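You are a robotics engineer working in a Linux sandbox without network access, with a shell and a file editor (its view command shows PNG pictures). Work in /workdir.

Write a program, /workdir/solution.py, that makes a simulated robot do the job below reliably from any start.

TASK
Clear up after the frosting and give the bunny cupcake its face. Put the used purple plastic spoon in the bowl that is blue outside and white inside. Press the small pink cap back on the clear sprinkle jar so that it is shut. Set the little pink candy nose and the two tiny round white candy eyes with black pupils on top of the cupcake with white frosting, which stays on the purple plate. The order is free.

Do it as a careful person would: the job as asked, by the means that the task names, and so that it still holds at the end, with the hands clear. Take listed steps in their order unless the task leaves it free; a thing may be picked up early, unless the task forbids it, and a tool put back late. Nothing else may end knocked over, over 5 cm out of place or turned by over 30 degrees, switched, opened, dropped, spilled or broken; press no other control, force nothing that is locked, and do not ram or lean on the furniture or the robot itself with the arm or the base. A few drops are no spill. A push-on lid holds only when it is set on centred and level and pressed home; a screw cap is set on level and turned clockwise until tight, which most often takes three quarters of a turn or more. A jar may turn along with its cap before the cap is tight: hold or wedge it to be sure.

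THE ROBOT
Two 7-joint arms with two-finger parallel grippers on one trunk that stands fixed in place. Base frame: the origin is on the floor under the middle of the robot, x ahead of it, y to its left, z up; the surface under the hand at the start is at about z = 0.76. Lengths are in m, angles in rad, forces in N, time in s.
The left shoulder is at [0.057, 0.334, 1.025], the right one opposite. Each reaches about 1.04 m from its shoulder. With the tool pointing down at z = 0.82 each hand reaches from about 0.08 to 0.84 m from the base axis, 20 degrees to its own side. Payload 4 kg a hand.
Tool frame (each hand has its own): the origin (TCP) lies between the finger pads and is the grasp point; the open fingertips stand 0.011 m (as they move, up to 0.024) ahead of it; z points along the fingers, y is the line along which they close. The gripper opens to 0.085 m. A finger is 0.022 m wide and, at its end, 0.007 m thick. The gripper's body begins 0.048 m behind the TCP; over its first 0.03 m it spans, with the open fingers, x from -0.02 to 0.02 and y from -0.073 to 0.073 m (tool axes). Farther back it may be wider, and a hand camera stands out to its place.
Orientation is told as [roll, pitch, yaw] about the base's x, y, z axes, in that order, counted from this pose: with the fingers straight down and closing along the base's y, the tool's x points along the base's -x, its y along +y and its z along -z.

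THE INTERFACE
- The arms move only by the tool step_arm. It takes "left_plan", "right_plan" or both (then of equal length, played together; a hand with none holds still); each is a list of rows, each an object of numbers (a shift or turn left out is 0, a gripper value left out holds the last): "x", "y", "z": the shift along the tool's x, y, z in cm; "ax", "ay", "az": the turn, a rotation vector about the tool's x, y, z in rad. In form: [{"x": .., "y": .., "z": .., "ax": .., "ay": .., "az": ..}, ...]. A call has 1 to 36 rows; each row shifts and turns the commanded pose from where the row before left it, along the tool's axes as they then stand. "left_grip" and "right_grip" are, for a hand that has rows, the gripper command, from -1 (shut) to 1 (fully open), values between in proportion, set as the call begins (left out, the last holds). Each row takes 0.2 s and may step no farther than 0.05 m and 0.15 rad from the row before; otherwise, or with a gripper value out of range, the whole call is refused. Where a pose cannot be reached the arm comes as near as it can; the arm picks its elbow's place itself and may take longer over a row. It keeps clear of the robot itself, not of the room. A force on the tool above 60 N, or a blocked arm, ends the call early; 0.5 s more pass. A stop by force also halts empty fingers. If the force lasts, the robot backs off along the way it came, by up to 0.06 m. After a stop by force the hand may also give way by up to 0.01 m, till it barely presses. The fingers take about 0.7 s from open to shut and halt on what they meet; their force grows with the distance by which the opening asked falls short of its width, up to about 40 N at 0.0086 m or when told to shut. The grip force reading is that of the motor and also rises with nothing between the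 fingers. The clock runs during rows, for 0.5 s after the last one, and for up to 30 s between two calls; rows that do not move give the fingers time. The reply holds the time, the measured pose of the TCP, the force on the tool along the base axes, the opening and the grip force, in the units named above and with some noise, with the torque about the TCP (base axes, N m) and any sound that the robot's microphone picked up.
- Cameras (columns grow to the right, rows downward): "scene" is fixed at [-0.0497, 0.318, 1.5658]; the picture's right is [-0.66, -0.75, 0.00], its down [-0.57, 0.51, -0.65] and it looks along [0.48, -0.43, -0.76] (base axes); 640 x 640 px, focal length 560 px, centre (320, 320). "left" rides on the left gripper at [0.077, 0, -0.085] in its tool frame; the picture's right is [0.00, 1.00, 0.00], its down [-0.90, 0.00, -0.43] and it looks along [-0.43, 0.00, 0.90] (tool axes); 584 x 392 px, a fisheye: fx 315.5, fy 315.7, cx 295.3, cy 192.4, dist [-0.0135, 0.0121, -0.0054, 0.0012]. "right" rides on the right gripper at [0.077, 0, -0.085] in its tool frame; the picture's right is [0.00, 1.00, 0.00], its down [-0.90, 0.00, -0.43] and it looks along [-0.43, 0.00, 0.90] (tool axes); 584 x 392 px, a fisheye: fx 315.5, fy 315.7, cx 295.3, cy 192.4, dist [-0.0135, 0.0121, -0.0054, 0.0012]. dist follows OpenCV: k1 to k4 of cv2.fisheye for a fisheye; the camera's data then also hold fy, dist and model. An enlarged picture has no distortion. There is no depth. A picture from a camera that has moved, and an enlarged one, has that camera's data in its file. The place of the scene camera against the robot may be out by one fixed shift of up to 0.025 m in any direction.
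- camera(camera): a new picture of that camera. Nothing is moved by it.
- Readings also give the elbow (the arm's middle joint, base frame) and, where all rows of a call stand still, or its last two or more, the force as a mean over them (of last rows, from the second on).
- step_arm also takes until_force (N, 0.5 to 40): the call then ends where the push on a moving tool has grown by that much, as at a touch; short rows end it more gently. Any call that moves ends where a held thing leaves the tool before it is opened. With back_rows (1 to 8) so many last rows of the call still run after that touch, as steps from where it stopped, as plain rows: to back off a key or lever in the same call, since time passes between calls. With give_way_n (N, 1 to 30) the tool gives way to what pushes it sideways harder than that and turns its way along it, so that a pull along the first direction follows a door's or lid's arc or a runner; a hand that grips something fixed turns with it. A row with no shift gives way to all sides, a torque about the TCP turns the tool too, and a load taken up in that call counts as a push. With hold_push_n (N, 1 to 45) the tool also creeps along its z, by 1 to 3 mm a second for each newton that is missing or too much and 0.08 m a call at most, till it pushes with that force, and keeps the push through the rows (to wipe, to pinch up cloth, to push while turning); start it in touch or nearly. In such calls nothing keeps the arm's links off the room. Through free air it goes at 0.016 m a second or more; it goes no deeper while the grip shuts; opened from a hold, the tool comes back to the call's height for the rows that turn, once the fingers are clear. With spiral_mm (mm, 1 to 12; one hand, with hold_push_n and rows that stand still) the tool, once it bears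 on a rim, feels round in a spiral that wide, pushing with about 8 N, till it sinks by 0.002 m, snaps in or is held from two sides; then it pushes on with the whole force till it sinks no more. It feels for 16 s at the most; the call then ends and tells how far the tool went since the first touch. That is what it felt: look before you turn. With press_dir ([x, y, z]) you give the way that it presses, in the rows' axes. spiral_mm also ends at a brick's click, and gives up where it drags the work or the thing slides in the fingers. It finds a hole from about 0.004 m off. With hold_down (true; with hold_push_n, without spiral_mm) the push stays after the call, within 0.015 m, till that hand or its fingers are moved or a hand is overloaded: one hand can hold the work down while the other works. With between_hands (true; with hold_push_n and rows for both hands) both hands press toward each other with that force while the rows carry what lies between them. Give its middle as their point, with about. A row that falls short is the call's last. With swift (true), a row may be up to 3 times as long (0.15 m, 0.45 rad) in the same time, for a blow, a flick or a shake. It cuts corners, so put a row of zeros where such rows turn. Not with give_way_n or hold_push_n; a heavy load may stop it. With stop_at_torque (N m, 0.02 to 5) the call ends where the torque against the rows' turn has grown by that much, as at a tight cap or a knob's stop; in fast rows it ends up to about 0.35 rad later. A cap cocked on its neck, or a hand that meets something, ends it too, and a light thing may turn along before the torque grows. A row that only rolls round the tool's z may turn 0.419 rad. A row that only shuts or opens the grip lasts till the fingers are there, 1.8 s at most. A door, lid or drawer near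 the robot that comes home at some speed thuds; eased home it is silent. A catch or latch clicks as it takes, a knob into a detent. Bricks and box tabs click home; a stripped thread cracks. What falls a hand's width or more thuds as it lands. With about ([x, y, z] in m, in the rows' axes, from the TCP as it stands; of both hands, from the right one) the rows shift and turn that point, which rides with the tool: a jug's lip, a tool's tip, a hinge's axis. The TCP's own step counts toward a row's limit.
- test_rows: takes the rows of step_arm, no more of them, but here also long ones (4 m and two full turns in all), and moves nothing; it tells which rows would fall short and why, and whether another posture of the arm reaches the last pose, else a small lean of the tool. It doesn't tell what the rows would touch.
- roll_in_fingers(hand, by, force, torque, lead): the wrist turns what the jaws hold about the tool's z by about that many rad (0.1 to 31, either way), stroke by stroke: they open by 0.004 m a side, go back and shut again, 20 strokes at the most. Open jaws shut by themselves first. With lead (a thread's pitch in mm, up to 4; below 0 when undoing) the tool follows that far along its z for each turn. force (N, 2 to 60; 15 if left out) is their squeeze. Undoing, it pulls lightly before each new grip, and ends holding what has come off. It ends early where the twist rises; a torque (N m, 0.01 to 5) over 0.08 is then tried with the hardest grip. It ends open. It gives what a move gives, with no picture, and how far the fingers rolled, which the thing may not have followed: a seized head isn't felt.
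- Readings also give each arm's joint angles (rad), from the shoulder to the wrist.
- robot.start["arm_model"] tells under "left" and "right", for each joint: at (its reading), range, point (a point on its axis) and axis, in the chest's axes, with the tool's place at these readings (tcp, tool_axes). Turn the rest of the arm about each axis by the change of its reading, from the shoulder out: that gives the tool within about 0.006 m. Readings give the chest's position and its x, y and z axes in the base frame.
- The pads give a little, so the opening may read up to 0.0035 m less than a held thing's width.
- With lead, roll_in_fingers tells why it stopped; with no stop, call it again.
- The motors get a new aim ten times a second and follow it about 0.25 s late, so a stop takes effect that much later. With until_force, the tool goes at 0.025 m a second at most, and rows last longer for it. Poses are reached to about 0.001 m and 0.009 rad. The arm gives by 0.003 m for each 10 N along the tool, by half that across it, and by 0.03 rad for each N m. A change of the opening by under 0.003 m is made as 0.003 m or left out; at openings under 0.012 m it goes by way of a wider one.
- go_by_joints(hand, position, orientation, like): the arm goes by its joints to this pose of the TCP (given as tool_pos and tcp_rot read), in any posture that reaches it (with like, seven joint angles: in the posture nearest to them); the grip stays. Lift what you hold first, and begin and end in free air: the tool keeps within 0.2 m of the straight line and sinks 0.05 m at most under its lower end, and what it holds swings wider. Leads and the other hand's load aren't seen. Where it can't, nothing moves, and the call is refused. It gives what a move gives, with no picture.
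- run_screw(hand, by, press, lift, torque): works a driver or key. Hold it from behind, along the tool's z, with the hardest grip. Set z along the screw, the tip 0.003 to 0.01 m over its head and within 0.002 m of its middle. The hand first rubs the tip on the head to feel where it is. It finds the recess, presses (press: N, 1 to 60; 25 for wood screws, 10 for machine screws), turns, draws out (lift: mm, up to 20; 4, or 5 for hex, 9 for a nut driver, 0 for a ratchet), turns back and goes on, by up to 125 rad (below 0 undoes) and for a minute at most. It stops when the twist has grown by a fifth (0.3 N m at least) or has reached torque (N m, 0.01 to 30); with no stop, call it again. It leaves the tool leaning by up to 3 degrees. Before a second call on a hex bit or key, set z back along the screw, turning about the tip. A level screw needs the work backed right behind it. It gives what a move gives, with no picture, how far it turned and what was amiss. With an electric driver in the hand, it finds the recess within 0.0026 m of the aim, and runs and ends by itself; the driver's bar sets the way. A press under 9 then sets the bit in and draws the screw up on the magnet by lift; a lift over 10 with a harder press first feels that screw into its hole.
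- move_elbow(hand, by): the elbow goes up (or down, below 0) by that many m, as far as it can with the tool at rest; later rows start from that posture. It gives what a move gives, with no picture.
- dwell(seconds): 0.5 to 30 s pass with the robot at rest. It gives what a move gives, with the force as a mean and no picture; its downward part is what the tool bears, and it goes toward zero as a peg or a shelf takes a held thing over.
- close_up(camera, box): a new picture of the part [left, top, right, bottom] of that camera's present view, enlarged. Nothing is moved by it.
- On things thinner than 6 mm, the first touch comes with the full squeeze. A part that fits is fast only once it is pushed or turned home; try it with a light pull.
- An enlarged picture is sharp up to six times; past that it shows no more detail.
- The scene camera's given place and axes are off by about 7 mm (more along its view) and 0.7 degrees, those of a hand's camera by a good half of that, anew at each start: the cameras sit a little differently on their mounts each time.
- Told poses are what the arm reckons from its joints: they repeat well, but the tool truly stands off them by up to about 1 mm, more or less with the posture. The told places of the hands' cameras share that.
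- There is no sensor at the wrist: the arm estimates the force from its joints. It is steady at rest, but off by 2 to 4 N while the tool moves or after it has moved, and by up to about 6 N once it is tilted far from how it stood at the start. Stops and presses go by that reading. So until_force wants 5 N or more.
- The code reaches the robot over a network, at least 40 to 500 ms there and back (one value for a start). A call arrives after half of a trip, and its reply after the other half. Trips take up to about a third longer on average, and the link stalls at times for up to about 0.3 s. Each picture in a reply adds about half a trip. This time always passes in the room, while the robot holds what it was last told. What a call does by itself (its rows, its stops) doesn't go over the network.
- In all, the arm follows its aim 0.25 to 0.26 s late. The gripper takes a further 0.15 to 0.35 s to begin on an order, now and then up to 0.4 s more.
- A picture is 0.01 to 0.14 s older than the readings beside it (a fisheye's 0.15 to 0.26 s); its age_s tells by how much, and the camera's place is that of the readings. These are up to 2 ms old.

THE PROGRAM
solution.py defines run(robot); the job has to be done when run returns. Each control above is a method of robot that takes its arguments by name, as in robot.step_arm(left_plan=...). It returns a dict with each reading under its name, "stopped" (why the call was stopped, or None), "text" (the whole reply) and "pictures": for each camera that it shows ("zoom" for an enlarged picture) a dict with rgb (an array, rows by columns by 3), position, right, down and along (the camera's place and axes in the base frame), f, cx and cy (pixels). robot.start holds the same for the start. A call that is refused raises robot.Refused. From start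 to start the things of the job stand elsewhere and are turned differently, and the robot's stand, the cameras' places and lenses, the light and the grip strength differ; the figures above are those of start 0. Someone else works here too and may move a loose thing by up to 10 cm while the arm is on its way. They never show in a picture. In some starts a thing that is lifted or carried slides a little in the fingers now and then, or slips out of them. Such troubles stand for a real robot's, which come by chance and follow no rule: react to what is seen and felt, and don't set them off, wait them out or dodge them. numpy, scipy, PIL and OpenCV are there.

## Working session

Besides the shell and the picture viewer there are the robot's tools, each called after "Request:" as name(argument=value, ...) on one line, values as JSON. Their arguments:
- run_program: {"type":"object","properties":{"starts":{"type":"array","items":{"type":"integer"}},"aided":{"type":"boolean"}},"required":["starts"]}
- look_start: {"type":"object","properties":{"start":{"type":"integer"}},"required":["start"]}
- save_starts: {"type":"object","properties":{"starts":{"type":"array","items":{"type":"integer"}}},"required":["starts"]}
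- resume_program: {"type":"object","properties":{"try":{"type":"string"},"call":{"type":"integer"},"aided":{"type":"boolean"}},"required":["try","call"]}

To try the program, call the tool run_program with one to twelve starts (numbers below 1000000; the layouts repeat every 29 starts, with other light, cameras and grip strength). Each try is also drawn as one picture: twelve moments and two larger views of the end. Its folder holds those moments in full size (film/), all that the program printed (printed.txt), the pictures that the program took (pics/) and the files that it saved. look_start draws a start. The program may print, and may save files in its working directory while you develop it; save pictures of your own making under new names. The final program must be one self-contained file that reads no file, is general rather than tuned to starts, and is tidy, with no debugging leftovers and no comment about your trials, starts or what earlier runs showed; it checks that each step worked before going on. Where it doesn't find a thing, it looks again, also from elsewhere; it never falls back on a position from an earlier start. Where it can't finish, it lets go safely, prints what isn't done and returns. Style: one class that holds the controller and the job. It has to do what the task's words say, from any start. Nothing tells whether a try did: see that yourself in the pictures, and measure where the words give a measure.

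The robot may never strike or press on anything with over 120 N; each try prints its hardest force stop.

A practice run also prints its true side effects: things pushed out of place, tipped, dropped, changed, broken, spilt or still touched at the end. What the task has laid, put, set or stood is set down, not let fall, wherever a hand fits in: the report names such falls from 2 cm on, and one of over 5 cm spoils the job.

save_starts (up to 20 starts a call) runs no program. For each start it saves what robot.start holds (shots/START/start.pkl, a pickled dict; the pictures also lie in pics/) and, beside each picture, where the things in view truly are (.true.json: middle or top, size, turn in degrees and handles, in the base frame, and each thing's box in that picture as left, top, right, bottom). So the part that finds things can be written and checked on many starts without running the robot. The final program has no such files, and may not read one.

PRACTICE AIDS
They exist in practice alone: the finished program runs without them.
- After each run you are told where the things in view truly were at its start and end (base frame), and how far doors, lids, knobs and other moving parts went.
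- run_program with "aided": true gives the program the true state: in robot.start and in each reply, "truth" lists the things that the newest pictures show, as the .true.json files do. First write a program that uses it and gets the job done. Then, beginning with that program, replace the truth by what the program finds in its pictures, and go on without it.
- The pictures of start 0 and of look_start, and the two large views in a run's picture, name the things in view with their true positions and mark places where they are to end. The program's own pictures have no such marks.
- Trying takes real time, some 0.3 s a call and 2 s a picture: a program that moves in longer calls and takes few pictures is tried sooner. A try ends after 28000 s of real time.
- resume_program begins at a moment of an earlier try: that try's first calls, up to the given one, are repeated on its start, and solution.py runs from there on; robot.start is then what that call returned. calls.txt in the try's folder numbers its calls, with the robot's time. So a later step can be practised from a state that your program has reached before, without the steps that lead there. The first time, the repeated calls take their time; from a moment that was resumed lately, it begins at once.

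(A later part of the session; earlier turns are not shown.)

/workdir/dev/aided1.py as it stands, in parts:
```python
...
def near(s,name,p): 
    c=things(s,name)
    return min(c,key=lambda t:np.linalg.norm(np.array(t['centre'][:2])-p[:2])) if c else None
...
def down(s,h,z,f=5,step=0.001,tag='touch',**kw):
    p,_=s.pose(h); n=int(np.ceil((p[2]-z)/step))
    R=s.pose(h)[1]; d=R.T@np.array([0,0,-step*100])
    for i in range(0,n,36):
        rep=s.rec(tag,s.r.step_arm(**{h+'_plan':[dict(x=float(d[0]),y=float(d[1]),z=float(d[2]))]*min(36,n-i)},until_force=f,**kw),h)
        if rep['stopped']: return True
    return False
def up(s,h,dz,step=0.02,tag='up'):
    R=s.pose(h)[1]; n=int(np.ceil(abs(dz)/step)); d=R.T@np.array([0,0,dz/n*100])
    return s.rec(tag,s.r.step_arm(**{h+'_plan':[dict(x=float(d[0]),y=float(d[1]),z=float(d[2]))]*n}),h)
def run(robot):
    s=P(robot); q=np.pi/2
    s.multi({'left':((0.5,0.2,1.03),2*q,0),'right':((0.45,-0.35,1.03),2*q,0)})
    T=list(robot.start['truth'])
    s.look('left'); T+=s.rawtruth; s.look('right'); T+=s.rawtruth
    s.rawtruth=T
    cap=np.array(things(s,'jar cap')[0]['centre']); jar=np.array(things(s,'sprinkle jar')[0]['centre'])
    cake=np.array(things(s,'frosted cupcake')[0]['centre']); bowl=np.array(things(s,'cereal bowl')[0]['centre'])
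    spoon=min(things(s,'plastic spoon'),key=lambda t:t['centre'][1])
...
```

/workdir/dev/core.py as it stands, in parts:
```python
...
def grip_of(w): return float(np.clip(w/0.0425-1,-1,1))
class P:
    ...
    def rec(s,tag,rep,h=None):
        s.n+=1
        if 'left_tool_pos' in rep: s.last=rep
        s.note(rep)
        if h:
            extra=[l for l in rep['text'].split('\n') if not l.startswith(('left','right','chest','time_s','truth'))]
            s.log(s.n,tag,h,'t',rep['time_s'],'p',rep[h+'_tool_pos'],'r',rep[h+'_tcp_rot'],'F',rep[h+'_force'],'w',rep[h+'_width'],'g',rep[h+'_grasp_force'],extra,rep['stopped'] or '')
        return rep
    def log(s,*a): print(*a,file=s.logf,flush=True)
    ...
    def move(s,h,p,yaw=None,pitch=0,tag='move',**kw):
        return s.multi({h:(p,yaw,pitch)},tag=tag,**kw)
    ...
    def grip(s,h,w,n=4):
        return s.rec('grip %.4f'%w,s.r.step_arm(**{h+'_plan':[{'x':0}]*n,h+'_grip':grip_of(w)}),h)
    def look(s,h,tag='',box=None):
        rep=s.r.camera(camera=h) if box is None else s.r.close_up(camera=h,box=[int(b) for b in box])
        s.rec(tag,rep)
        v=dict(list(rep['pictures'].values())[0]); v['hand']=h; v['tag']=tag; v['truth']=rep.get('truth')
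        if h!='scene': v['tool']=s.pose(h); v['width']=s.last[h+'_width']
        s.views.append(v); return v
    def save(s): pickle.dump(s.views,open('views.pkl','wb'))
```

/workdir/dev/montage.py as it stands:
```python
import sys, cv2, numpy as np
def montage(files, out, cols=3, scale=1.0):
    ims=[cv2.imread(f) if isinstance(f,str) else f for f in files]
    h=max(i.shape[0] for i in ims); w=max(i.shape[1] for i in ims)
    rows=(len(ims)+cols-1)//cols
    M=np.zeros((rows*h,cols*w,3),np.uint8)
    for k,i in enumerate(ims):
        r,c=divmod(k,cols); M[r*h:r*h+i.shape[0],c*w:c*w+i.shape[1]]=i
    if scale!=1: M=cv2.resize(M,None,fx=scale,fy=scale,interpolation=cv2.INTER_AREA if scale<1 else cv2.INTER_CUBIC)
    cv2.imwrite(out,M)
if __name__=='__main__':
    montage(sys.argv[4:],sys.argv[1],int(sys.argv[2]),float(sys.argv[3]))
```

Request:
run_program(starts=[29], aided=true)

```text
start 29: the program ran to its end; ended at 137 s after 106 calls; force stops 0; side effects: none; picture: runs/007_start29/film.png
truly, at the start (base frame, m): plastic spoon middle [0.295, -0.181, 0.766], turned 63.0 degrees; cereal bowl middle [0.518, -0.15, 0.794], turned 90.0 degrees; sprinkle jar middle [0.346, 0.171, 0.812], turned -173.0 degrees; candy nose middle [0.575, 0.167, 0.762], turned 112.0 degrees; frosted cupcake middle [0.355, 0.019, 0.789]; candy eye middle [0.474, 0.249, 0.762], turned -170.0 degrees; candy eye middle [0.541, 0.056, 0.762], turned -127.0 degrees; golden syrup bottle flip lid middle [0.57, 0.5, 0.931], turned to -0.0 degrees (shut 0.0, open 150.0); golden syrup bottle middle [0.57, 0.5, 0.843], turned 110.0 degrees; sugar bunny ear middle [0.395, -0.039, 0.765], turned 114.0 degrees; sugar bunny ear middle [0.407, -0.012, 0.765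], turned 98.0 degrees; plastic plate middle [0.353, 0.0, 0.77], turned 93.0 degrees; liquorice whisker middle [0.331, -0.043, 0.764], turned 150.0 degrees; plastic spoon middle [0.413, 0.475, 0.766], turned -174.0 degrees; liquorice whisker middle [0.319, -0.018, 0.764], turned 120.0 degrees; jar cap middle [0.38, 0.24, 0.765], turned 90.0 degrees
truly, at the end (base frame, m): plastic spoon middle [0.51, -0.166, 0.811], turned 63.0 degrees; cereal bowl middle [0.518, -0.15, 0.794], turned 90.0 degrees; sprinkle jar middle [0.347, 0.171, 0.812], turned -174.0 degrees; candy nose middle [0.378, 0.02, 0.811], turned -180.0 degrees; frosted cupcake middle [0.355, 0.019, 0.789]; candy eye middle [0.474, 0.25, 0.762], turned 178.0 degrees; candy eye middle [0.542, 0.054, 0.762], turned -133.0 degrees; sugar bunny ear middle [0.395, -0.039, 0.765], turned 114.0 degrees; sugar bunny ear middle [0.407, -0.012, 0.765], turned 98.0 degrees; plastic plate middle [0.698, -0.14, 0.77], turned 86.0 degrees; sugar bunny ear middle [0.701, -0.178, 0.765], turned -100.0 degrees; jar cap middle [0.347, 0.171, 0.861], turned 87.0 degrees; liquorice whisker middle [0.331, -0.043, 0.764], turned 150.0 degrees; golden syrup bottle middle [0.57, 0.5, 0.843], turned 110.0 degrees; sugar bunny ear middle [0.733, -0.175, 0.765], turned 100.0 degrees; plastic plate middle [0.353, 0.0, 0.77], turned 93.0 degrees
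truly, parts that move: golden syrup bottle flip lid turns from 0 (shut) to 150 (open) degrees: -0 at the start, -0 to -0 on the way, -0 at the end; turntable platter turns from 0 (shut) to 360 (open) degrees: 0 at the start, 0 to 0 on the way, 0 at the end
```

```bash
cd /workdir; d=$(ls -d runs/* | tail -1); cat $d/log.txt | sed "s/the commanded pose now lies.*//; s/'name': //; s/'centre': //; s/ left t / /; s/ right t / /" | cut -c1-260
```

```text
1 multi 5.2 p [0.5007, 0.1997, 1.0296] r [0.0, 0.0, 3.136] F [0.0, 0.5, -2.8] w 0.085 g 0.0 [] 
4 move 8.1 p [0.3793, 0.2396, 0.9207] r [0.004, -0.004, -2.021] F [-0.1, 2.0, -1.8] w 0.0683 g 0.1 [] 
   TRUTH pre {'jar cap', [0.38, 0.24, 0.765], 'size': [0.054, 0.054, 0.01], 'yaw': 90.0, 'tilt': 0, 'foot_top_z': [0.76, 0.77]}
6 move 10.0 p [0.3792, 0.241, 0.7843] r [-0.005, -0.002, -2.024] F [0.1, 1.5, -0.6] w 0.0683 g 0.2 [] 
7 fine 10.8 p [0.38, 0.2392, 0.7858] r [-0.003, 0.007, -2.033] F [0.5, 1.4, -1.1] w 0.0683 g 0.1 [] 
9 touch 13.3 p [0.3802, 0.2394, 0.7811] r [-0.003, 0.007, -2.033] F [0.2, 0.9, -0.4] w 0.0683 g 0.2 ["stopped in row 7 (left hand): the force on the tool changed by as much as was asked; 
10 up 14.1 p [0.3804, 0.2398, 0.7858] r [-0.002, 0.007, -2.033] F [0.6, 0.6, -1.9] w 0.0683 g 0.2 [] 
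11 grip 0.0500 16.4 p [0.3803, 0.2398, 0.7857] r [-0.003, 0.007, -2.033] F [0.7, 0.5, -1.8] w 0.0534 g 17.1 [] 
   TRUTH held {'jar cap', [0.38, 0.24, 0.765], 'size': [0.054, 0.054, 0.01], 'yaw': 90.0, 'tilt': 0, 'foot_top_z': [0.76, 0.771]}
13 move 17.9 p [0.3795, 0.2398, 0.9201] r [0.0, 0.005, -2.033] F [-0.7, 0.8, -2.4] w 0.0534 g 17.1 [] 
   TRUTH lifted {'jar cap', [0.38, 0.24, 0.9], 'size': [0.054, 0.054, 0.01], 'yaw': 90.0, 'tilt': 0, 'foot_top_z': [0.894, 0.905]}
15 move 19.3 p [0.3454, 0.1699, 0.9096] r [0.0, -0.002, -2.027] F [0.2, 1.0, -1.5] w 0.0534 g 17.0 [] 
16 fine 20.2 p [0.3466, 0.1721, 0.9112] r [0.005, -0.005, -2.025] F [-0.5, 0.3, -0.3] w 0.0534 g 17.2 [] 
   TRUTH over {'jar cap', [0.347, 0.172, 0.891], 'size': [0.054, 0.054, 0.01], 'yaw': 90.0, 'tilt': 1, 'foot_top_z': [0.885, 0.896]}
   TRUTH over {'sprinkle jar', [0.346, 0.171, 0.812], 'size': [0.052, 0.052, 0.104], 'yaw': -173.0, 'tilt': 0, 'foot_top_z': [0.76, 0.864]}
19 move 21.6 p [0.346, 0.1717, 0.8894] r [-0.003, -0.003, -2.035] F [-0.4, 0.6, -0.6] w 0.0534 g 16.7 [] 
20 fine 22.5 p [0.3452, 0.1706, 0.8899] r [-0.002, 0.005, -2.025] F [0.0, 0.7, -2.0] w 0.0534 g 17.5 [] 
21 touch 24.2 p [0.3456, 0.1702, 0.889] r [0.005, 0.006, -2.026] F [-0.2, 0.8, -1.8] w 0.0534 g 17.3 ["stopped in row 5 (left hand): the force on the tool changed by as much as was asked; 
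   TRUTH on {'jar cap', [0.346, 0.17, 0.869], 'size': [0.054, 0.054, 0.01], 'yaw': 90.0, 'tilt': 2, 'foot_top_z': [0.862, 0.875]}
   TRUTH on {'sprinkle jar', [0.346, 0.171, 0.812], 'size': [0.052, 0.052, 0.104], 'yaw': -173.0, 'tilt': 0, 'foot_top_z': [0.76, 0.864]}
23 touch 30.1 p [0.3459, 0.1702, 0.8686] r [0.009, 0.006, -2.025] F [-1.2, 0.4, 9.6] w 0.0526 g 15.8 [] 
   TRUTH pressed {'jar cap', [0.346, 0.171, 0.862], 'size': [0.054, 0.054, 0.01], 'yaw': 87.0, 'tilt': 0, 'foot_top_z': [0.857, 0.867]}
   TRUTH pressed {'sprinkle jar', [0.346, 0.171, 0.812], 'size': [0.052, 0.052, 0.104], 'yaw': -174.0, 'tilt': 0, 'foot_top_z': [0.76, 0.864]}
25 grip 0.0680 33.1 p [0.3459, 0.1704, 0.8685] r [0.007, 0.006, -2.025] F [0.0, 0.4, -1.3] w 0.0679 g 0.0 [] 
26 up 34.1 p [0.3456, 0.1704, 0.8944] r [0.002, 0.005, -2.023] F [-0.6, 1.5, -2.3] w 0.0679 g 0.1 [] 
27 grip 0.0200 36.4 p [0.3456, 0.1703, 0.8941] r [0.002, 0.005, -2.024] F [-0.5, 1.3, -2.3] w 0.0199 g 0.0 [] 
   TRUTH let go {'jar cap', [0.346, 0.171, 0.862], 'size': [0.054, 0.054, 0.01], 'yaw': 87.0, 'tilt': 0, 'foot_top_z': [0.857, 0.867]}
   TRUTH let go {'sprinkle jar', [0.346, 0.171, 0.812], 'size': [0.052, 0.052, 0.104], 'yaw': -174.0, 'tilt': 0, 'foot_top_z': [0.76, 0.864]}
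29 touch 38.5 p [0.345, 0.1705, 0.892] r [0.002, 0.005, -2.024] F [-0.6, 1.6, -0.9] w 0.0199 g 0.0 ["stopped in row 5 (left hand): the force on the tool changed by as much as was asked; 
30 touch 42.9 p [0.3471, 0.1695, 0.8907] r [0.005, -0.003, -2.026] F [0.0, 1.2, 4.7] w 0.0199 g 0.0 ['heard: snap', "stopped in row 18 (left hand): the force on the tool changed by as much as was asked; 
31 up 43.9 p [0.3452, 0.1703, 0.9202] r [0.004, 0.006, -2.025] F [0.7, 0.3, -2.4] w 0.0199 g 0.1 [] 
   TRUTH pressed 2 {'jar cap', [0.347, 0.171, 0.861], 'size': [0.054, 0.054, 0.01], 'yaw': 87.0, 'tilt': 0, 'foot_top_z': [0.856, 0.866]}
   TRUTH pressed 2 {'sprinkle jar', [0.347, 0.171, 0.812], 'size': [0.052, 0.052, 0.104], 'yaw': -174.0, 'tilt': 0, 'foot_top_z': [0.76, 0.864]}
34 move 45.4 p [0.3455, 0.1707, 0.96] r [0.004, -0.003, -2.024] F [1.2, 1.5, -1.2] w 0.0203 g 0.0 [] 
35 move 48.1 p [0.5759, 0.1665, 0.9285] r [-0.005, -0.005, 3.14] F [0.3, 1.5, -0.9] w 0.0246 g 0.1 [] 
{'candy nose', [0.575, 0.167, 0.762], 'size': [0.012, 0.012, 0.005], 'yaw': 112.0, 'tilt': 0, 'foot_top_z': [0.76, 0.765]}
37 move 50.9 p [0.574, 0.167, 0.7892] r [0.0, 0.002, 1.951] F [-0.2, 2.2, -1.6] w 0.0246 g 0.0 [] 
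38 fine 51.8 p [0.5758, 0.1671, 0.791] r [0.0, 0.003, 1.962] F [-0.7, 1.9, -1.9] w 0.0246 g 0.1 [] 
39 touch 54.3 p [0.5756, 0.1673, 0.7848] r [0.0, 0.002, 1.962] F [-1.5, 0.5, -0.2] w 0.0242 g 0.1 ["stopped in row 9 (left hand): the force on the tool changed by as much as was asked; 
41 grip 0.0060 56.6 p [0.5757, 0.1671, 0.7851] r [0.0, 0.002, 1.962] F [-1.2, 0.4, -0.7] w 0.0117 g 16.3 [] 
   TRUTH held {'candy nose', [0.575, 0.167, 0.763], 'size': [0.012, 0.012, 0.005], 'yaw': 113.0, 'tilt': 0, 'foot_top_z': [0.76, 0.765]}
43 move 58.2 p [0.5746, 0.1669, 0.9101] r [0.003, -0.002, 1.953] F [-0.4, 0.6, -3.7] w 0.0117 g 15.4 [] 
   TRUTH up {'candy nose', [0.575, 0.167, 0.888], 'size': [0.012, 0.012, 0.005], 'yaw': 112.0, 'tilt': 0, 'foot_top_z': [0.885, 0.89]}
45 move 61.1 p [0.3774, 0.0192, 0.9084] r [-0.004, -0.002, -3.14] F [-0.1, 0.9, -1.2] w 0.0117 g 15.8 [] 
46 move 62.7 p [0.3766, 0.0185, 0.839] r [0.0, 0.007, -3.142] F [-0.2, 1.0, -1.4] w 0.0117 g 16.5 [] 
47 fine 63.6 p [0.3774, 0.0193, 0.838] r [0.003, -0.005, -3.142] F [-0.3, 0.3, -1.1] w 0.0117 g 16.0 [] 
   TRUTH over {'candy nose', [0.377, 0.02, 0.816], 'size': [0.012, 0.012, 0.005], 'yaw': -180.0, 'tilt': 0, 'foot_top_z': [0.813, 0.818]}
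   TRUTH over {'frosted cupcake', [0.355, 0.019, 0.789], 'top_z': 0.811}
49 grip 0.0160 65.8 p [0.3773, 0.0193, 0.838] r [0.003, -0.005, -3.142] F [-0.2, 0.3, -1.2] w 0.0156 g 0.2 [] 
   TRUTH rel {'candy nose', [0.378, 0.02, 0.811], 'size': [0.012, 0.012, 0.005], 'yaw': -180.0, 'tilt': 15, 'foot_top_z': [0.807, 0.815]}
50 up 67.0 p [0.3775, 0.0191, 0.8886] r [0.003, -0.003, -3.142] F [-0.3, 0.4, -3.3] w 0.0156 g 0.0 [] 
   TRUTH after {'candy nose', [0.378, 0.02, 0.811], 'size': [0.012, 0.012, 0.005], 'yaw': -180.0, 'tilt': 15, 'foot_top_z': [0.807, 0.815]}
   TRUTH after {'frosted cupcake', [0.355, 0.019, 0.789], 'top_z': 0.811}
52 move 68.3 p [0.3772, 0.0194, 0.9301] r [-0.002, -0.004, -3.142] F [-0.6, 1.5, -1.9] w 0.0156 g 0.0 [] 
53 move 70.9 p [0.4745, 0.2475, 0.93] r [0.002, 0.004, 3.14] F [0.3, 0.4, -0.6] w 0.0238 g 0.0 [] 
{'candy eye', [0.474, 0.249, 0.762], 'size': [0.009, 0.009, 0.004], 'yaw': -170.0, 'tilt': 0, 'foot_top_z': [0.76, 0.764]}
55 move 72.8 p [0.4734, 0.2496, 0.7897] r [0.0, 0.0, 3.14] F [-1.1, 1.4, -1.2] w 0.0238 g 0.1 [] 
56 fine 74.4 p [0.474, 0.2504, 0.7898] r [0.0, 0.0, 3.14] F [-0.6, 1.8, -2.1] w 0.0238 g 0.0 [] 
57 touch 76.9 p [0.4739, 0.2498, 0.7846] r [0.001, 0.0, 3.14] F [-0.1, 1.8, -0.9] w 0.0238 g 0.1 ["stopped in row 9 (left hand): the force on the tool changed by as much as was asked; 
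59 grip 0.0060 79.7 p [0.4745, 0.2499, 0.7858] r [0.001, 0.002, 3.142] F [-0.1, 1.9, 0.7] w 0.007 g 24.1 [] 
   TRUTH held {'candy eye', [0.474, 0.25, 0.762], 'size': [0.009, 0.009, 0.004], 'yaw': 177.0, 'tilt': 0, 'foot_top_z': [0.76, 0.764]}
   TRUTH held {'candy eye', [0.541, 0.056, 0.762], 'size': [0.009, 0.009, 0.004], 'yaw': -127.0, 'tilt': 0, 'foot_top_z': [0.76, 0.764]}
61 move 80.9 p [0.4741, 0.2488, 0.8695] r [-0.002, 0.0, -3.142] F [-1.7, 1.6, -2.0] w 0.0059 g 0.1 ['stopped in row 3 (left hand): the held thing left the tool; the commanded pose is now the measured one'] stopped in row 3 (left hand): the held thing left the 
   TRUTH up {'candy eye', [0.474, 0.25, 0.762], 'size': [0.009, 0.009, 0.004], 'yaw': 178.0, 'tilt': 0, 'foot_top_z': [0.76, 0.764]}
   TRUTH up {'candy eye', [0.541, 0.056, 0.762], 'size': [0.009, 0.009, 0.004], 'yaw': -127.0, 'tilt': 0, 'foot_top_z': [0.76, 0.764]}
63 move 83.5 p [0.3609, 0.0025, 0.9102] r [-0.003, -0.004, 3.141] F [-0.1, 0.4, -1.5] w 0.0059 g 0.0 [] 
64 move 84.9 p [0.3616, 0.003, 0.8385] r [0.003, 0.004, 3.141] F [0.2, 0.8, -1.4] w 0.0059 g 0.0 [] 
65 fine 85.8 p [0.3607, 0.0035, 0.8379] r [0.001, 0.004, 3.141] F [0.0, 0.8, -1.2] w 0.0059 g 0.0 [] 
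   TRUTH over {'candy eye', [0.474, 0.25, 0.762], 'size': [0.009, 0.009, 0.004], 'yaw': 178.0, 'tilt': 0, 'foot_top_z': [0.76, 0.764]}
   TRUTH over {'candy eye', [0.541, 0.056, 0.762], 'size': [0.009, 0.009, 0.004], 'yaw': -127.0, 'tilt': 0, 'foot_top_z': [0.76, 0.764]}
   TRUTH over {'frosted cupcake', [0.355, 0.019, 0.789], 'top_z': 0.811}
67 grip 0.0160 88.2 p [0.3606, 0.0036, 0.8381] r [0.001, 0.004, 3.141] F [0.0, 0.8, -1.2] w 0.016 g 0.1 [] 
   TRUTH rel {'candy eye', [0.474, 0.25, 0.762], 'size': [0.009, 0.009, 0.004], 'yaw': 178.0, 'tilt': 0, 'foot_top_z': [0.76, 0.764]}
   TRUTH rel {'candy eye', [0.541, 0.056, 0.762], 'size': [0.009, 0.009, 0.004], 'yaw': -127.0, 'tilt': 0, 'foot_top_z': [0.76, 0.764]}
68 up 89.5 p [0.3613, 0.0037, 0.8884] r [0.003, 0.004, 3.141] F [-0.5, 1.0, -1.7] w 0.016 g 0.0 [] 
   TRUTH after {'candy eye', [0.474, 0.25, 0.762], 'size': [0.009, 0.009, 0.004], 'yaw': 178.0, 'tilt': 0, 'foot_top_z': [0.76, 0.764]}
   TRUTH after {'candy eye', [0.541, 0.056, 0.762], 'size': [0.009, 0.009, 0.004], 'yaw': -127.0, 'tilt': 0, 'foot_top_z': [0.76, 0.764]}
   TRUTH after {'frosted cupcake', [0.355, 0.019, 0.789], 'top_z': 0.811}
70 move 90.6 p [0.3614, 0.0039, 0.9304] r [0.0, -0.003, -3.142] F [0.3, 1.7, -3.1] w 0.016 g 0.2 [] 
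71 move 93.0 p [0.5412, 0.0549, 0.9299] r [-0.001, -0.004, 3.142] F [-1.1, 1.3, -2.1] w 0.0242 g 0.0 [] 
{'candy eye', [0.541, 0.056, 0.762], 'size': [0.009, 0.009, 0.004], 'yaw': -127.0, 'tilt': 0, 'foot_top_z': [0.76, 0.764]}
73 move 94.8 p [0.5414, 0.0562, 0.7892] r [0.0, 0.0, 3.142] F [-1.1, 2.0, -1.8] w 0.0242 g 0.1 [] 
74 fine 96.4 p [0.5412, 0.0565, 0.7894] r [0.0, 0.0, 3.142] F [-0.6, 2.0, -1.7] w 0.0242 g 0.1 [] 
75 touch 98.9 p [0.5404, 0.0567, 0.7848] r [0.0, 0.0, 3.142] F [-1.3, 1.5, -1.3] w 0.0242 g 0.2 ["stopped in row 9 (left hand): the force on the tool changed by as much as was asked; 
77 grip 0.0060 101.1 p [0.5423, 0.0571, 0.7892] r [0.002, 0.003, -3.142] F [-1.0, 2.1, 0.5] w 0.0059 g 0.1 ['stopped in row 1 (left hand): the held thing left the tool; the commanded pose is now the measured one'] stopped in row 1 (left hand): the held thing l
   TRUTH held {'candy eye', [0.474, 0.25, 0.762], 'size': [0.009, 0.009, 0.004], 'yaw': 178.0, 'tilt': 0, 'foot_top_z': [0.76, 0.764]}
   TRUTH held {'candy eye', [0.543, 0.054, 0.762], 'size': [0.009, 0.009, 0.004], 'yaw': -133.0, 'tilt': 0, 'foot_top_z': [0.76, 0.764]}
79 move 102.7 p [0.5404, 0.0559, 0.9097] r [0.002, 0.003, -3.142] F [-1.2, 0.4, -1.9] w 0.0059 g 0.0 [] 
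   TRUTH up {'candy eye', [0.474, 0.25, 0.762], 'size': [0.009, 0.009, 0.004], 'yaw': 178.0, 'tilt': 0, 'foot_top_z': [0.76, 0.764]}
   TRUTH up {'candy eye', [0.542, 0.054, 0.762], 'size': [0.009, 0.009, 0.004], 'yaw': -133.0, 'tilt': 0, 'foot_top_z': [0.76, 0.764]}
81 move 104.8 p [0.3605, 0.0351, 0.9096] r [-0.002, 0.0, -3.141] F [0.8, -0.1, -0.4] w 0.0059 g 0.0 [] 
82 move 106.3 p [0.3614, 0.0349, 0.8381] r [-0.002, -0.002, -3.14] F [0.0, 1.8, -0.7] w 0.0059 g 0.1 [] 
   TRUTH over {'candy eye', [0.474, 0.25, 0.762], 'size': [0.009, 0.009, 0.004], 'yaw': 178.0, 'tilt': 0, 'foot_top_z': [0.76, 0.764]}
   TRUTH over {'candy eye', [0.542, 0.054, 0.762], 'size': [0.009, 0.009, 0.004], 'yaw': -133.0, 'tilt': 0, 'foot_top_z': [0.76, 0.764]}
   TRUTH over {'frosted cupcake', [0.355, 0.019, 0.789], 'top_z': 0.811}
84 grip 0.0160 108.6 p [0.3611, 0.0351, 0.8384] r [-0.002, 0.0, -3.14] F [0.0, 1.8, -0.9] w 0.016 g 0.0 [] 
   TRUTH rel {'candy eye', [0.474, 0.25, 0.762], 'size': [0.009, 0.009, 0.004], 'yaw': 178.0, 'tilt': 0, 'foot_top_z': [0.76, 0.764]}
   TRUTH rel {'candy eye', [0.542, 0.054, 0.762], 'size': [0.009, 0.009, 0.004], 'yaw': -133.0, 'tilt': 0, 'foot_top_z': [0.76, 0.764]}
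85 up 109.9 p [0.3613, 0.0353, 0.8886] r [-0.002, 0.0, -3.14] F [-1.2, 2.2, -2.0] w 0.016 g 0.0 [] 
   TRUTH after {'candy eye', [0.474, 0.25, 0.762], 'size': [0.009, 0.009, 0.004], 'yaw': 178.0, 'tilt': 0, 'foot_top_z': [0.76, 0.764]}
   TRUTH after {'candy eye', [0.542, 0.054, 0.762], 'size': [0.009, 0.009, 0.004], 'yaw': -133.0, 'tilt': 0, 'foot_top_z': [0.76, 0.764]}
   TRUTH after {'frosted cupcake', [0.355, 0.019, 0.789], 'top_z': 0.811}
87 move 111.0 p [0.3615, 0.0355, 0.9306] r [0.0, 0.0, -3.14] F [-1.2, -1.0, -1.9] w 0.016 g 0.0 [] 
88 move 113.3 p [0.4504, 0.3501, 1.0285] r [0.003, 0.0, -3.142] F [1.0, -0.4, -1.7] w 0.016 g 0.0 [] 
89 move 115.6 p [0.2939, -0.1811, 0.9301] r [-0.002, -0.002, -2.04] F [3.6, 0.2, -1.3] w 0.0347 g 0.0 [] 
   TRUTH pre {'plastic spoon', [0.295, -0.181, 0.766], 'size': [0.145, 0.032, 0.012], 'yaw': 63.0, 'tilt': 0, 'foot_top_z': [0.76, 0.772]}
   TRUTH pre {'plastic spoon', [0.413, 0.475, 0.766], 'size': [0.145, 0.032, 0.012], 'yaw': -174.0, 'tilt': 0, 'foot_top_z': [0.76, 0.772]}
91 move 117.3 p [0.2956, -0.1814, 0.79] r [-0.004, -0.004, -2.038] F [-0.1, 1.2, 1.5] w 0.0347 g 0.2 [] 
92 fine 118.2 p [0.2961, -0.1802, 0.7903] r [0.007, 0.007, -2.049] F [-0.9, 0.6, 1.4] w 0.0347 g 0.1 [] 
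93 touch 121.0 p [0.2957, -0.1806, 0.7831] r [0.007, 0.007, -2.049] F [-1.0, 0.6, 0.7] w 0.0347 g 0.3 ["stopped in row 10 (right hand): the force on the tool changed by as much as was asked; 
94 up 121.9 p [0.2958, -0.1808, 0.7841] r [0.007, 0.007, -2.049] F [-0.6, 0.6, -0.2] w 0.0347 g 0.0 [] 
95 grip 0.0030 124.2 p [0.2958, -0.1807, 0.7842] r [0.007, 0.007, -2.049] F [-0.9, 0.7, -0.5] w 0.0144 g 29.5 [] 
   TRUTH held {'plastic spoon', [0.296, -0.181, 0.766], 'size': [0.145, 0.032, 0.012], 'yaw': 63.0, 'tilt': 0, 'foot_top_z': [0.76, 0.772]}
   TRUTH held {'plastic spoon', [0.413, 0.475, 0.766], 'size': [0.145, 0.032, 0.012], 'yaw': -174.0, 'tilt': 0, 'foot_top_z': [0.76, 0.772]}
97 move 126.0 p [0.2951, -0.181, 0.9207] r [0.0, 0.002, -2.04] F [-0.6, 0.5, -2.5] w 0.0144 g 29.9 [] 
   TRUTH up {'plastic spoon', [0.294, -0.182, 0.902], 'size': [0.145, 0.032, 0.012], 'yaw': 63.0, 'tilt': 0, 'foot_top_z': [0.896, 0.909]}
   TRUTH up {'plastic spoon', [0.413, 0.475, 0.766], 'size': [0.145, 0.032, 0.012], 'yaw': -174.0, 'tilt': 0, 'foot_top_z': [0.76, 0.772]}
99 move 128.0 p [0.5137, -0.159, 0.8972] r [-0.005, -0.426, -2.04] F [-1.1, -1.2, -0.2] w 0.0144 g 30.0 [] 
   TRUTH over {'plastic spoon', [0.51, -0.166, 0.881], 'size': [0.145, 0.032, 0.012], 'yaw': 63.0, 'tilt': 25, 'foot_top_z': [0.845, 0.917]}
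101 move 129.2 p [0.5134, -0.1578, 0.8531] r [0.007, -0.42, -2.042] F [1.4, 0.6, -0.1] w 0.0144 g 29.6 [] 
102 touch 133.1 p [0.5136, -0.1586, 0.8271] r [0.004, -0.414, -2.042] F [1.2, -1.3, 1.1] w 0.0144 g 29.8 ["stopped in row 16 (right hand): the force on the tool changed by as much as was asked; 
   TRUTH down {'plastic spoon', [0.51, -0.166, 0.811], 'size': [0.145, 0.032, 0.012], 'yaw': 63.0, 'tilt': 24, 'foot_top_z': [0.776, 0.846]}
   TRUTH down {'cereal bowl', [0.518, -0.15, 0.794], 'size': [0.15, 0.148, 0.068], 'yaw': 90.0, 'tilt': 0, 'foot_top_z': [0.76, 0.828]}
104 grip 0.0300 135.4 p [0.5137, -0.1586, 0.8271] r [0.004, -0.414, -2.042] F [1.3, -1.3, 0.7] w 0.0296 g 0.0 [] 
105 up 137.1 p [0.5144, -0.1581, 0.9274] r [0.004, -0.412, -2.042] F [0.4, 0.5, -0.2] w 0.03 g 0.3 [] 
   TRUTH after {'plastic spoon', [0.51, -0.166, 0.811], 'size': [0.145, 0.032, 0.012], 'yaw': 63.0, 'tilt': 24, 'foot_top_z': [0.776, 0.846]}
   TRUTH after {'cereal bowl', [0.518, -0.15, 0.794], 'size': [0.15, 0.148, 0.068], 'yaw': 90.0, 'tilt': 0, 'foot_top_z': [0.76, 0.828]}
```

```bash
cd /workdir; python3 - <<'EOF'
import pickle,glob,sys,numpy as np,cv2
sys.path.insert(0,'dev')
from montage import montage
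V=pickle.load(open('runs/007_start29/views.pkl','rb'))
print([(i,v['tag']) for i,v in enumerate(V)])
sel=[v['rgb'][...,::-1] for v in V if v['tag'].endswith((' open',' shut'))]+[V[i]['rgb'][...,::-1] for i in (7,12,18)]
montage(sel,'tmp/m1.png',3,0.85)
EOF
```

```text
[(0, ''), (1, ''), (2, 'cap'), (3, 'cap'), (4, 'cap held'), (5, 'cap lifted'), (6, 'over jar'), (7, 'over jar'), (8, 'on jar'), (9, 'on jar'), (10, 'on jar'), (11, 'on jar'), (12, 'on jar'), (13, 'candy nose'), (14, 'candy nose open'), (15, 'candy nose shut'), (16, 'candy nose up'), (17, 'candy nose over'), (18, 'candy nose after'), (19, 'candy eye'), (20, 'candy eye open'), (21, 'candy eye shut'), (22, 'candy eye up'), (23, 'candy eye over'), (24, 'candy eye after'), (25, 'candy eye'), (26, 'candy eye open'), (27, 'candy eye shut'), (28, 'candy eye up'), (29, 'candy eye over'), (30, 'candy eye after'), (31, 'spoon'), (32, 'spoon'), (33, 'spoon'), (34, 'spoon'), (35, 'spoon'), (36, 'spoon')]
```

View /workdir/tmp/m1.png

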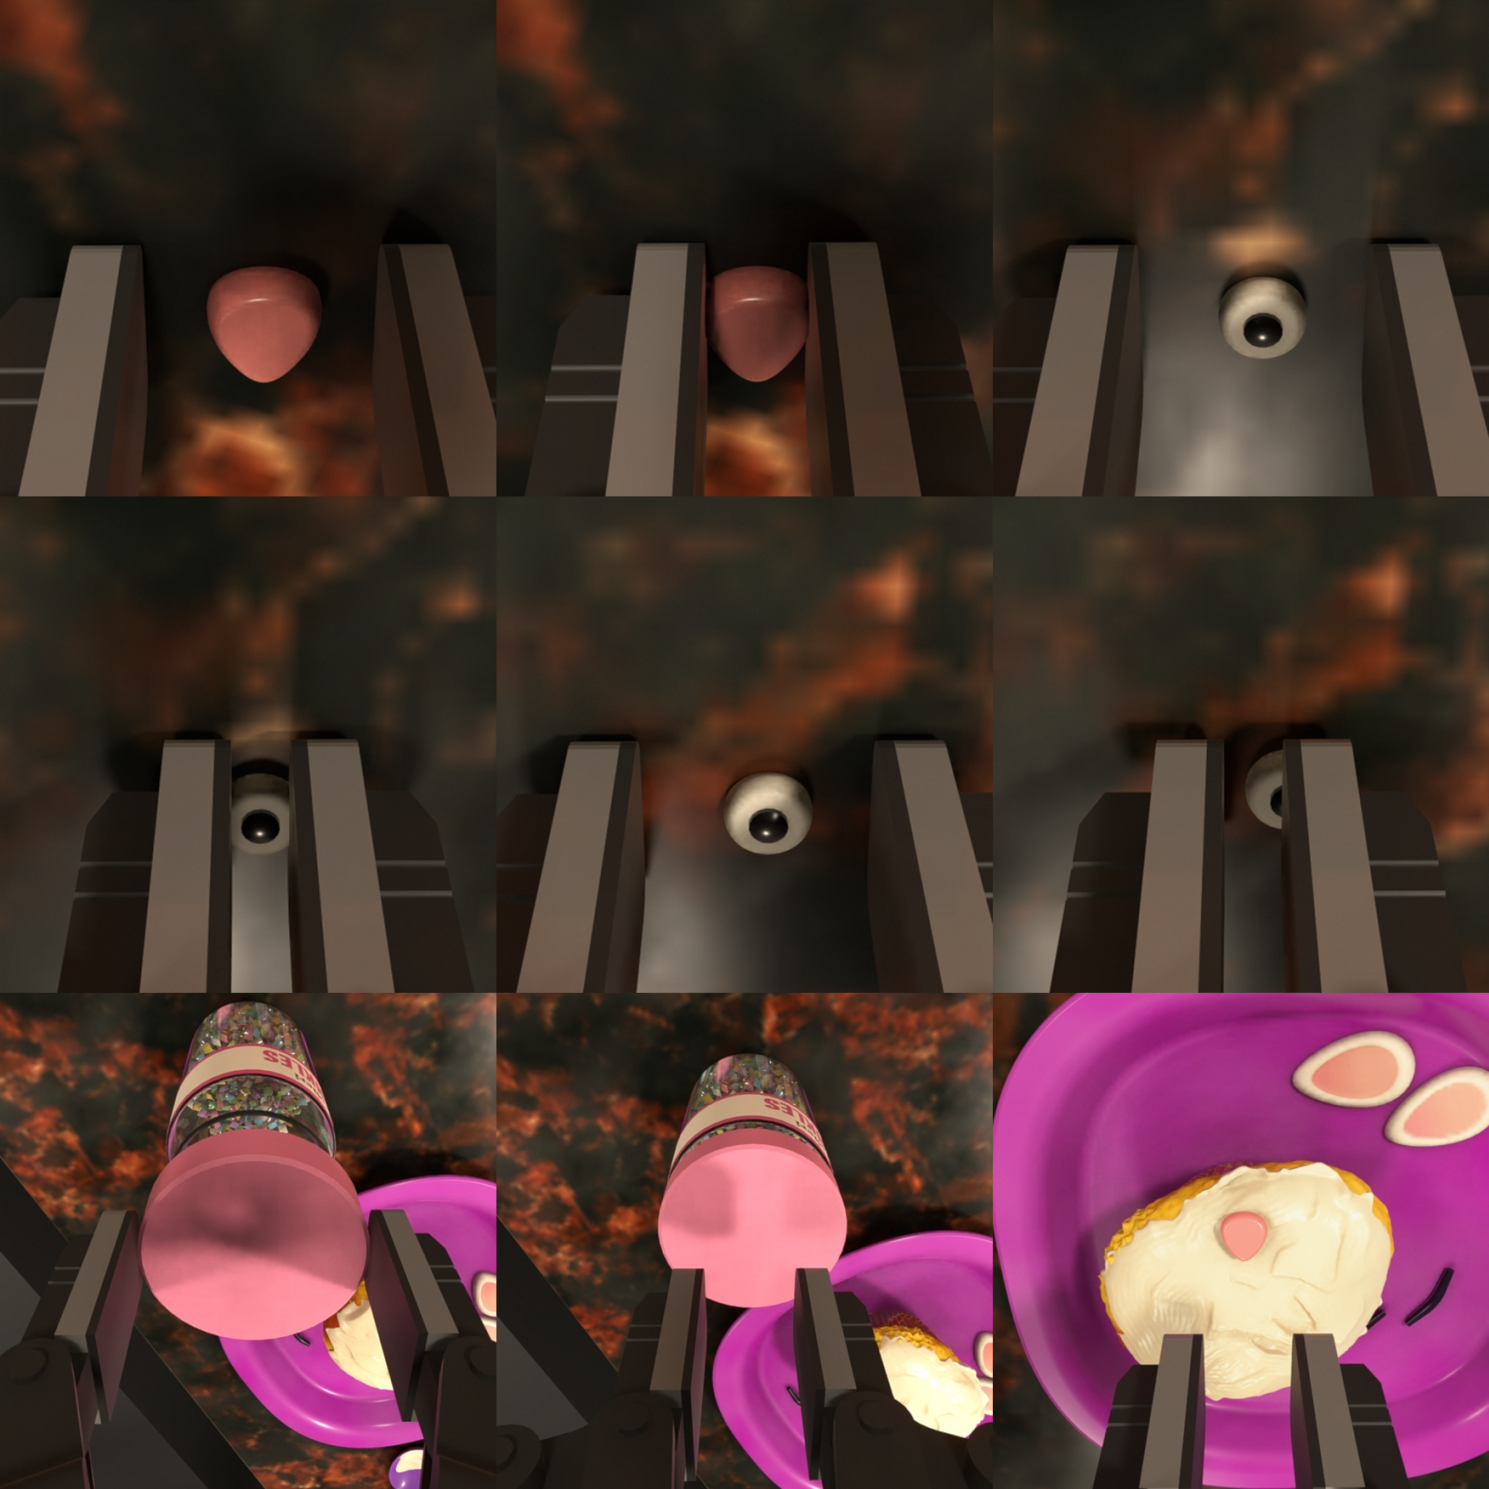

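```bash
cd /workdir; python3 - <<'EOF'
s=open('dev/aided1.py').read()
open('dev/helpers.py','w').write(s[:s.index('def run(')])
EOF
cat dev/core.py dev/helpers.py - > solution.py <<'EOF'
def run(robot):
    s=P(robot); q=np.pi/2; h='left'; Y=2*q
    c=np.array([0.474,0.249])
    for mode,amt,w in [('rows',0.001,0.006),('rows',0.002,0.006),('rows',0.003,0.006),('hold',6,0.006),('hold',12,0.006),('rows',0.002,0.0075),('rows',0.002,0.0),('rows',0.002,0.004),('rows',0.0,0.0075),('rows',0.002,0.006)]:
        s.log('=====',mode,amt,w)
        s.move(h,(c[0],c[1],0.80),Y,grip=0.022)
        s.look(h); c=np.array(near(s,'candy eye',c)['centre'])
        s.move(h,(c[0],c[1],0.789),Y)
        down(s,h,0.775)
        if mode=='rows':
            if amt: up(s,h,-amt,tag='press')
            s.grip(h,w,5)
        else:
            s.rec('hold',robot.step_arm(left_plan=[{'x':0}]*3,hold_push_n=amt),h)
            s.rec('hold',robot.step_arm(left_plan=[{'x':0}]*7,hold_push_n=amt,left_grip=grip_of(w)),h)
        s.look(h,'shut',box=[245,200,345,300])
        up(s,h,0.02,step=0.005); s.look(h,'up',box=[245,200,345,300]); s.log('   TRUTH',near(s,'candy eye',c)['centre'],near(s,'candy eye',c)['tilt'])
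        s.move(h,(c[0],c[1],0.7855),Y,step=0.005); s.grip(h,0.02)
    s.save()
EOF
```

```text
(no output)
```

Request:
resume_program(try="runs/007_start29", call=55, aided=true)

```text
start 29: the program ran to its end; ended at 207 s after 109 calls; force stops 3, the hardest at 60 N; side effects: none; picture: runs/008_start29/film.png
truly, at the start (base frame, m): plastic spoon middle [0.295, -0.181, 0.766], turned 63.0 degrees; cereal bowl middle [0.518, -0.15, 0.794], turned 90.0 degrees; sprinkle jar middle [0.346, 0.171, 0.812], turned -173.0 degrees; candy nose middle [0.575, 0.167, 0.762], turned 112.0 degrees; frosted cupcake middle [0.355, 0.019, 0.789]; candy eye middle [0.474, 0.249, 0.762], turned -170.0 degrees; candy eye middle [0.541, 0.056, 0.762], turned -127.0 degrees; golden syrup bottle flip lid middle [0.57, 0.5, 0.931], turned to -0.0 degrees (shut 0.0, open 150.0); golden syrup bottle middle [0.57, 0.5, 0.843], turned 110.0 degrees; sugar bunny ear middle [0.395, -0.039, 0.765], turned 114.0 degrees; sugar bunny ear middle [0.407, -0.012, 0.765], turned 98.0 degrees; plastic plate middle [0.353, 0.0, 0.77], turned 93.0 degrees; liquorice whisker middle [0.331, -0.043, 0.764], turned 150.0 degrees; plastic spoon middle [0.413, 0.475, 0.766], turned -174.0 degrees; liquorice whisker middle [0.319, -0.018, 0.764], turned 120.0 degrees; jar cap middle [0.38, 0.24, 0.765], turned 90.0 degrees
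truly, at the end (base frame, m): plastic spoon middle [0.295, -0.181, 0.766], turned 63.0 degrees; cereal bowl middle [0.518, -0.15, 0.794], turned 90.0 degrees; sprinkle jar middle [0.347, 0.171, 0.812], turned -174.0 degrees; candy nose middle [0.378, 0.02, 0.811], turned -180.0 degrees; frosted cupcake middle [0.355, 0.019, 0.789]; candy eye middle [0.495, 0.241, 0.762], turned -144.0 degrees; candy eye middle [0.541, 0.056, 0.762], turned -127.0 degrees; jar cap middle [0.347, 0.171, 0.861], turned 87.0 degrees; plastic spoon middle [0.413, 0.475, 0.766], turned -174.0 degrees; golden syrup bottle middle [0.57, 0.5, 0.843], turned 110.0 degrees; turntable platter middle [0.615, -0.43, 0.823], turned to 0.0 degrees (shut 0.0, open 360.0); sugar bunny ear middle [0.407, -0.012, 0.765], turned 98.0 degrees; plastic plate middle [0.353, 0.0, 0.77], turned 93.0 degrees; sugar bunny ear middle [0.395, -0.039, 0.765], turned 114.0 degrees; liquorice whisker middle [0.298, 0.006, 0.764], turned 90.0 degrees; cake turntable middle [0.615, -0.43, 0.786], turned 90.0 degrees
truly, parts that move: golden syrup bottle flip lid turns from 0 (shut) to 150 (open) degrees: -0 at the start, -0 to -0 on the way, -0 at the end; turntable platter turns from 0 (shut) to 360 (open) degrees: 0 at the start, 0 to 0 on the way, 0 at the end
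```

```bash
cd /workdir; d=$(ls -d runs/* | tail -1); echo $d; cat $d/log.txt | grep -v " move \|grip 0.0200" | sed "s/; the commanded pose.*//; s/the force on the tool changed.*//; s/'name': //; s/'centre': //; s/ left t / /; s/ right t / /; s/ r \[[^]]*\]//" | cut -c1-200
```

```text
runs/008_start29
===== rows 0.001 0.006
4 touch 77.5 p [0.4747, 0.2487, 0.785] F [0.0, 0.0, -1.7] w 0.0175 g 0.0 ["stopped in row 9 (left hand): 
5 press 78.3 p [0.4748, 0.2486, 0.7848] F [0.2, 0.0, 0.2] w 0.0222 g 0.1 [] 
6 grip 0.0060 80.3 p [0.4763, 0.2497, 0.7878] F [0.3, 1.1, -0.8] w 0.0109 g 0.0 ['stopped in row 2 (left hand): the held thing left the tool
8 up 82.8 p [0.4761, 0.2507, 0.8076] F [-0.6, 0.6, -0.7] w 0.0059 g 0.2 [] 
   TRUTH [0.476, 0.247, 0.762] 0
===== rows 0.002 0.006
15 touch 91.4 p [0.4755, 0.2427, 0.7849] F [-0.9, 2.1, -0.5] w 0.0226 g 0.0 ["stopped in row 7 (left hand): 
16 press 92.3 p [0.4757, 0.2429, 0.7848] F [-2.6, 1.5, 3.6] w 0.023 g 0.3 [] 
17 grip 0.0060 94.3 p [0.4767, 0.2434, 0.7859] F [-0.5, 0.5, 4.5] w 0.007 g 18.7 [] 
19 up 95.6 p [0.4768, 0.2439, 0.7875] F [0.2, 0.2, 2.6] w 0.0004 g 0.1 ['stops so far: 1, the hardest at 60 N', 'stopped in row 2 (left hand): the force on the tool passed its limit at 60 N (the readi
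   TRUTH [0.478, 0.255, 0.762] 0
===== rows 0.003 0.006
26 touch 104.7 p [0.4767, 0.2658, 0.7849] F [-0.4, 1.4, -0.7] w 0.0226 g 0.0 ['stops so far: 1, the hardest at 60 N', "stopped in row 8 (left hand): 
27 press 105.5 p [0.4767, 0.2658, 0.7848] F [-1.7, 1.6, 5.3] w 0.0226 g 0.1 ['stops so far: 1, the hardest at 60 N'] 
28 grip 0.0060 108.1 p [0.4782, 0.2652, 0.788] F [-0.7, 0.9, -0.9] w 0.0097 g 1.9 ['stops so far: 1, the hardest at 60 N', 'stopped in row 3 (left hand): the held thing left the tool
30 up 109.8 p [0.4783, 0.265, 0.8084] F [-0.2, 1.9, -1.8] w 0.0055 g 0.1 ['stops so far: 1, the hardest at 60 N'] 
   TRUTH [0.478, 0.264, 0.762] 0
===== hold 6 0.006
37 touch 118.7 p [0.4775, 0.2634, 0.7848] F [-0.7, 1.1, -0.8] w 0.0222 g 0.0 ['stops so far: 1, the hardest at 60 N', "stopped in row 7 (left hand): 
38 hold 120.0 p [0.4775, 0.2632, 0.7846] F [-2.6, 1.6, 7.4] w 0.0226 g 0.4 ['stops so far: 1, the hardest at 60 N'] 
39 hold 123.2 p [0.4782, 0.2643, 0.7849] F [-1.0, 2.4, 6.7] w 0.0082 g 21.7 ['stops so far: 1, the hardest at 60 N'] 
41 up 124.9 p [0.4777, 0.2632, 0.7892] F [0.6, 0.0, -1.5] w 0.0066 g 0.0 ['stops so far: 1, the hardest at 60 N', 'stopped in row 2 (left hand): the held thing left the tool
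   TRUTH [0.481, 0.26, 0.762] 0
===== hold 12 0.006
48 touch 133.1 p [0.481, 0.2604, 0.7846] F [-0.1, 1.0, 0.4] w 0.0226 g 0.0 ['stops so far: 1, the hardest at 60 N', "stopped in row 8 (left hand): 
49 hold 134.9 p [0.4814, 0.2604, 0.7847] F [-3.3, 1.7, 12.6] w 0.0179 g 2.6 ['stops so far: 1, the hardest at 60 N'] 
50 hold 137.8 p [0.4823, 0.2608, 0.7849] F [-2.3, 2.5, 10.9] w 0.0082 g 23.9 ['stops so far: 1, the hardest at 60 N'] 
52 up 138.9 p [0.4832, 0.2604, 0.7884] F [-1.9, 0.4, 4.1] w 0.0 g 10.7 ['stops so far: 2, the hardest at 60 N', 'stopped in row 1 (left hand): the force on the tool passed its limit at 60 N (the readi
   TRUTH [0.482, 0.261, 0.762] 0
===== rows 0.002 0.0075
59 touch 147.0 p [0.4808, 0.2605, 0.7848] F [-1.0, 0.3, -0.5] w 0.0226 g 0.0 ['stops so far: 2, the hardest at 60 N', "stopped in row 7 (left hand): 
60 press 147.9 p [0.4808, 0.2606, 0.7847] F [-2.1, 0.8, 3.6] w 0.0226 g 0.0 ['stops so far: 2, the hardest at 60 N'] 
61 grip 0.0075 150.2 p [0.4816, 0.2607, 0.7849] F [-1.0, 0.3, 3.1] w 0.0082 g 3.5 ['stops so far: 2, the hardest at 60 N'] 
63 up 151.9 p [0.4807, 0.2602, 0.8023] F [-0.5, 0.6, -3.4] w 0.0082 g 3.5 ['stops so far: 2, the hardest at 60 N'] 
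   TRUTH [0.48, 0.261, 0.779] 0
===== rows 0.002 0.0
70 touch 160.2 p [0.4796, 0.2623, 0.7849] F [-0.8, 0.5, 0.1] w 0.0226 g 0.1 ['stops so far: 2, the hardest at 60 N', "stopped in row 7 (left hand): 
71 press 161.1 p [0.4795, 0.2623, 0.7848] F [-1.8, 0.9, 3.9] w 0.0226 g 0.0 ['stops so far: 2, the hardest at 60 N'] 
72 grip 0.0000 162.4 p [0.481, 0.2614, 0.7882] F [-2.0, 1.8, 3.5] w 0.0 g 24.0 ['stops so far: 3, the hardest at 60 N', 'stopped in row 1 (left hand): the force on the tool passed its limit at 60 N (t
74 up 164.2 p [0.4797, 0.26, 0.806] F [0.9, 1.6, -2.5] w 0.0082 g 0.0 ['stops so far: 3, the hardest at 60 N'] 
   TRUTH [0.48, 0.256, 0.762] 0
===== rows 0.002 0.004
81 touch 173.1 p [0.4788, 0.2549, 0.7847] F [-1.4, 1.0, 0.1] w 0.0226 g 0.1 ['stops so far: 3, the hardest at 60 N', "stopped in row 8 (left hand): 
82 press 174.0 p [0.4789, 0.2549, 0.7846] F [-2.4, 1.2, 4.2] w 0.0226 g 0.1 ['stops so far: 3, the hardest at 60 N'] 
83 grip 0.0040 176.8 p [0.4801, 0.2549, 0.7852] F [-1.6, 1.2, 5.1] w 0.0074 g 23.2 ['stops so far: 3, the hardest at 60 N'] 
85 up 178.1 p [0.4791, 0.2555, 0.7935] F [-0.1, 0.8, -1.1] w 0.0039 g 0.2 ['stops so far: 3, the hardest at 60 N', 'stopped in row 3 (left hand): the held thing left the tool
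   TRUTH [0.48, 0.255, 0.762] 0
===== rows 0.0 0.0075
92 touch 187.2 p [0.4802, 0.2548, 0.7848] F [-0.3, 0.8, -0.1] w 0.0226 g 0.1 ['stops so far: 3, the hardest at 60 N', "stopped in row 8 (left hand): 
93 grip 0.0075 189.3 p [0.4803, 0.2548, 0.7851] F [-0.1, 0.7, 0.2] w 0.0082 g 0.9 ['stops so far: 3, the hardest at 60 N'] 
95 up 191.0 p [0.4802, 0.2548, 0.8054] F [0.1, -1.0, -2.8] w 0.0082 g 0.3 ['stops so far: 3, the hardest at 60 N'] 
   TRUTH [0.48, 0.255, 0.782] 0
===== rows 0.002 0.006
102 touch 199.4 p [0.4796, 0.2551, 0.7848] F [-0.2, 1.3, 0.0] w 0.0172 g 0.4 ['stops so far: 3, the hardest at 60 N', "stopped in row 7 (left hand): 
103 press 200.4 p [0.4798, 0.2553, 0.7846] F [-1.3, 1.3, 4.0] w 0.0218 g 0.0 ['stops so far: 3, the hardest at 60 N'] 
104 grip 0.0060 202.8 p [0.481, 0.2549, 0.7857] F [-0.8, 0.5, 5.3] w 0.007 g 19.0 ['stops so far: 3, the hardest at 60 N'] 
106 up 204.1 p [0.4795, 0.2549, 0.7908] F [-0.3, 0.7, -1.2] w 0.0047 g 0.3 ['stops so far: 3, the hardest at 60 N', 'stopped in row 2 (left hand): the held thing left the tool
   TRUTH [0.493, 0.243, 0.762] 0
```

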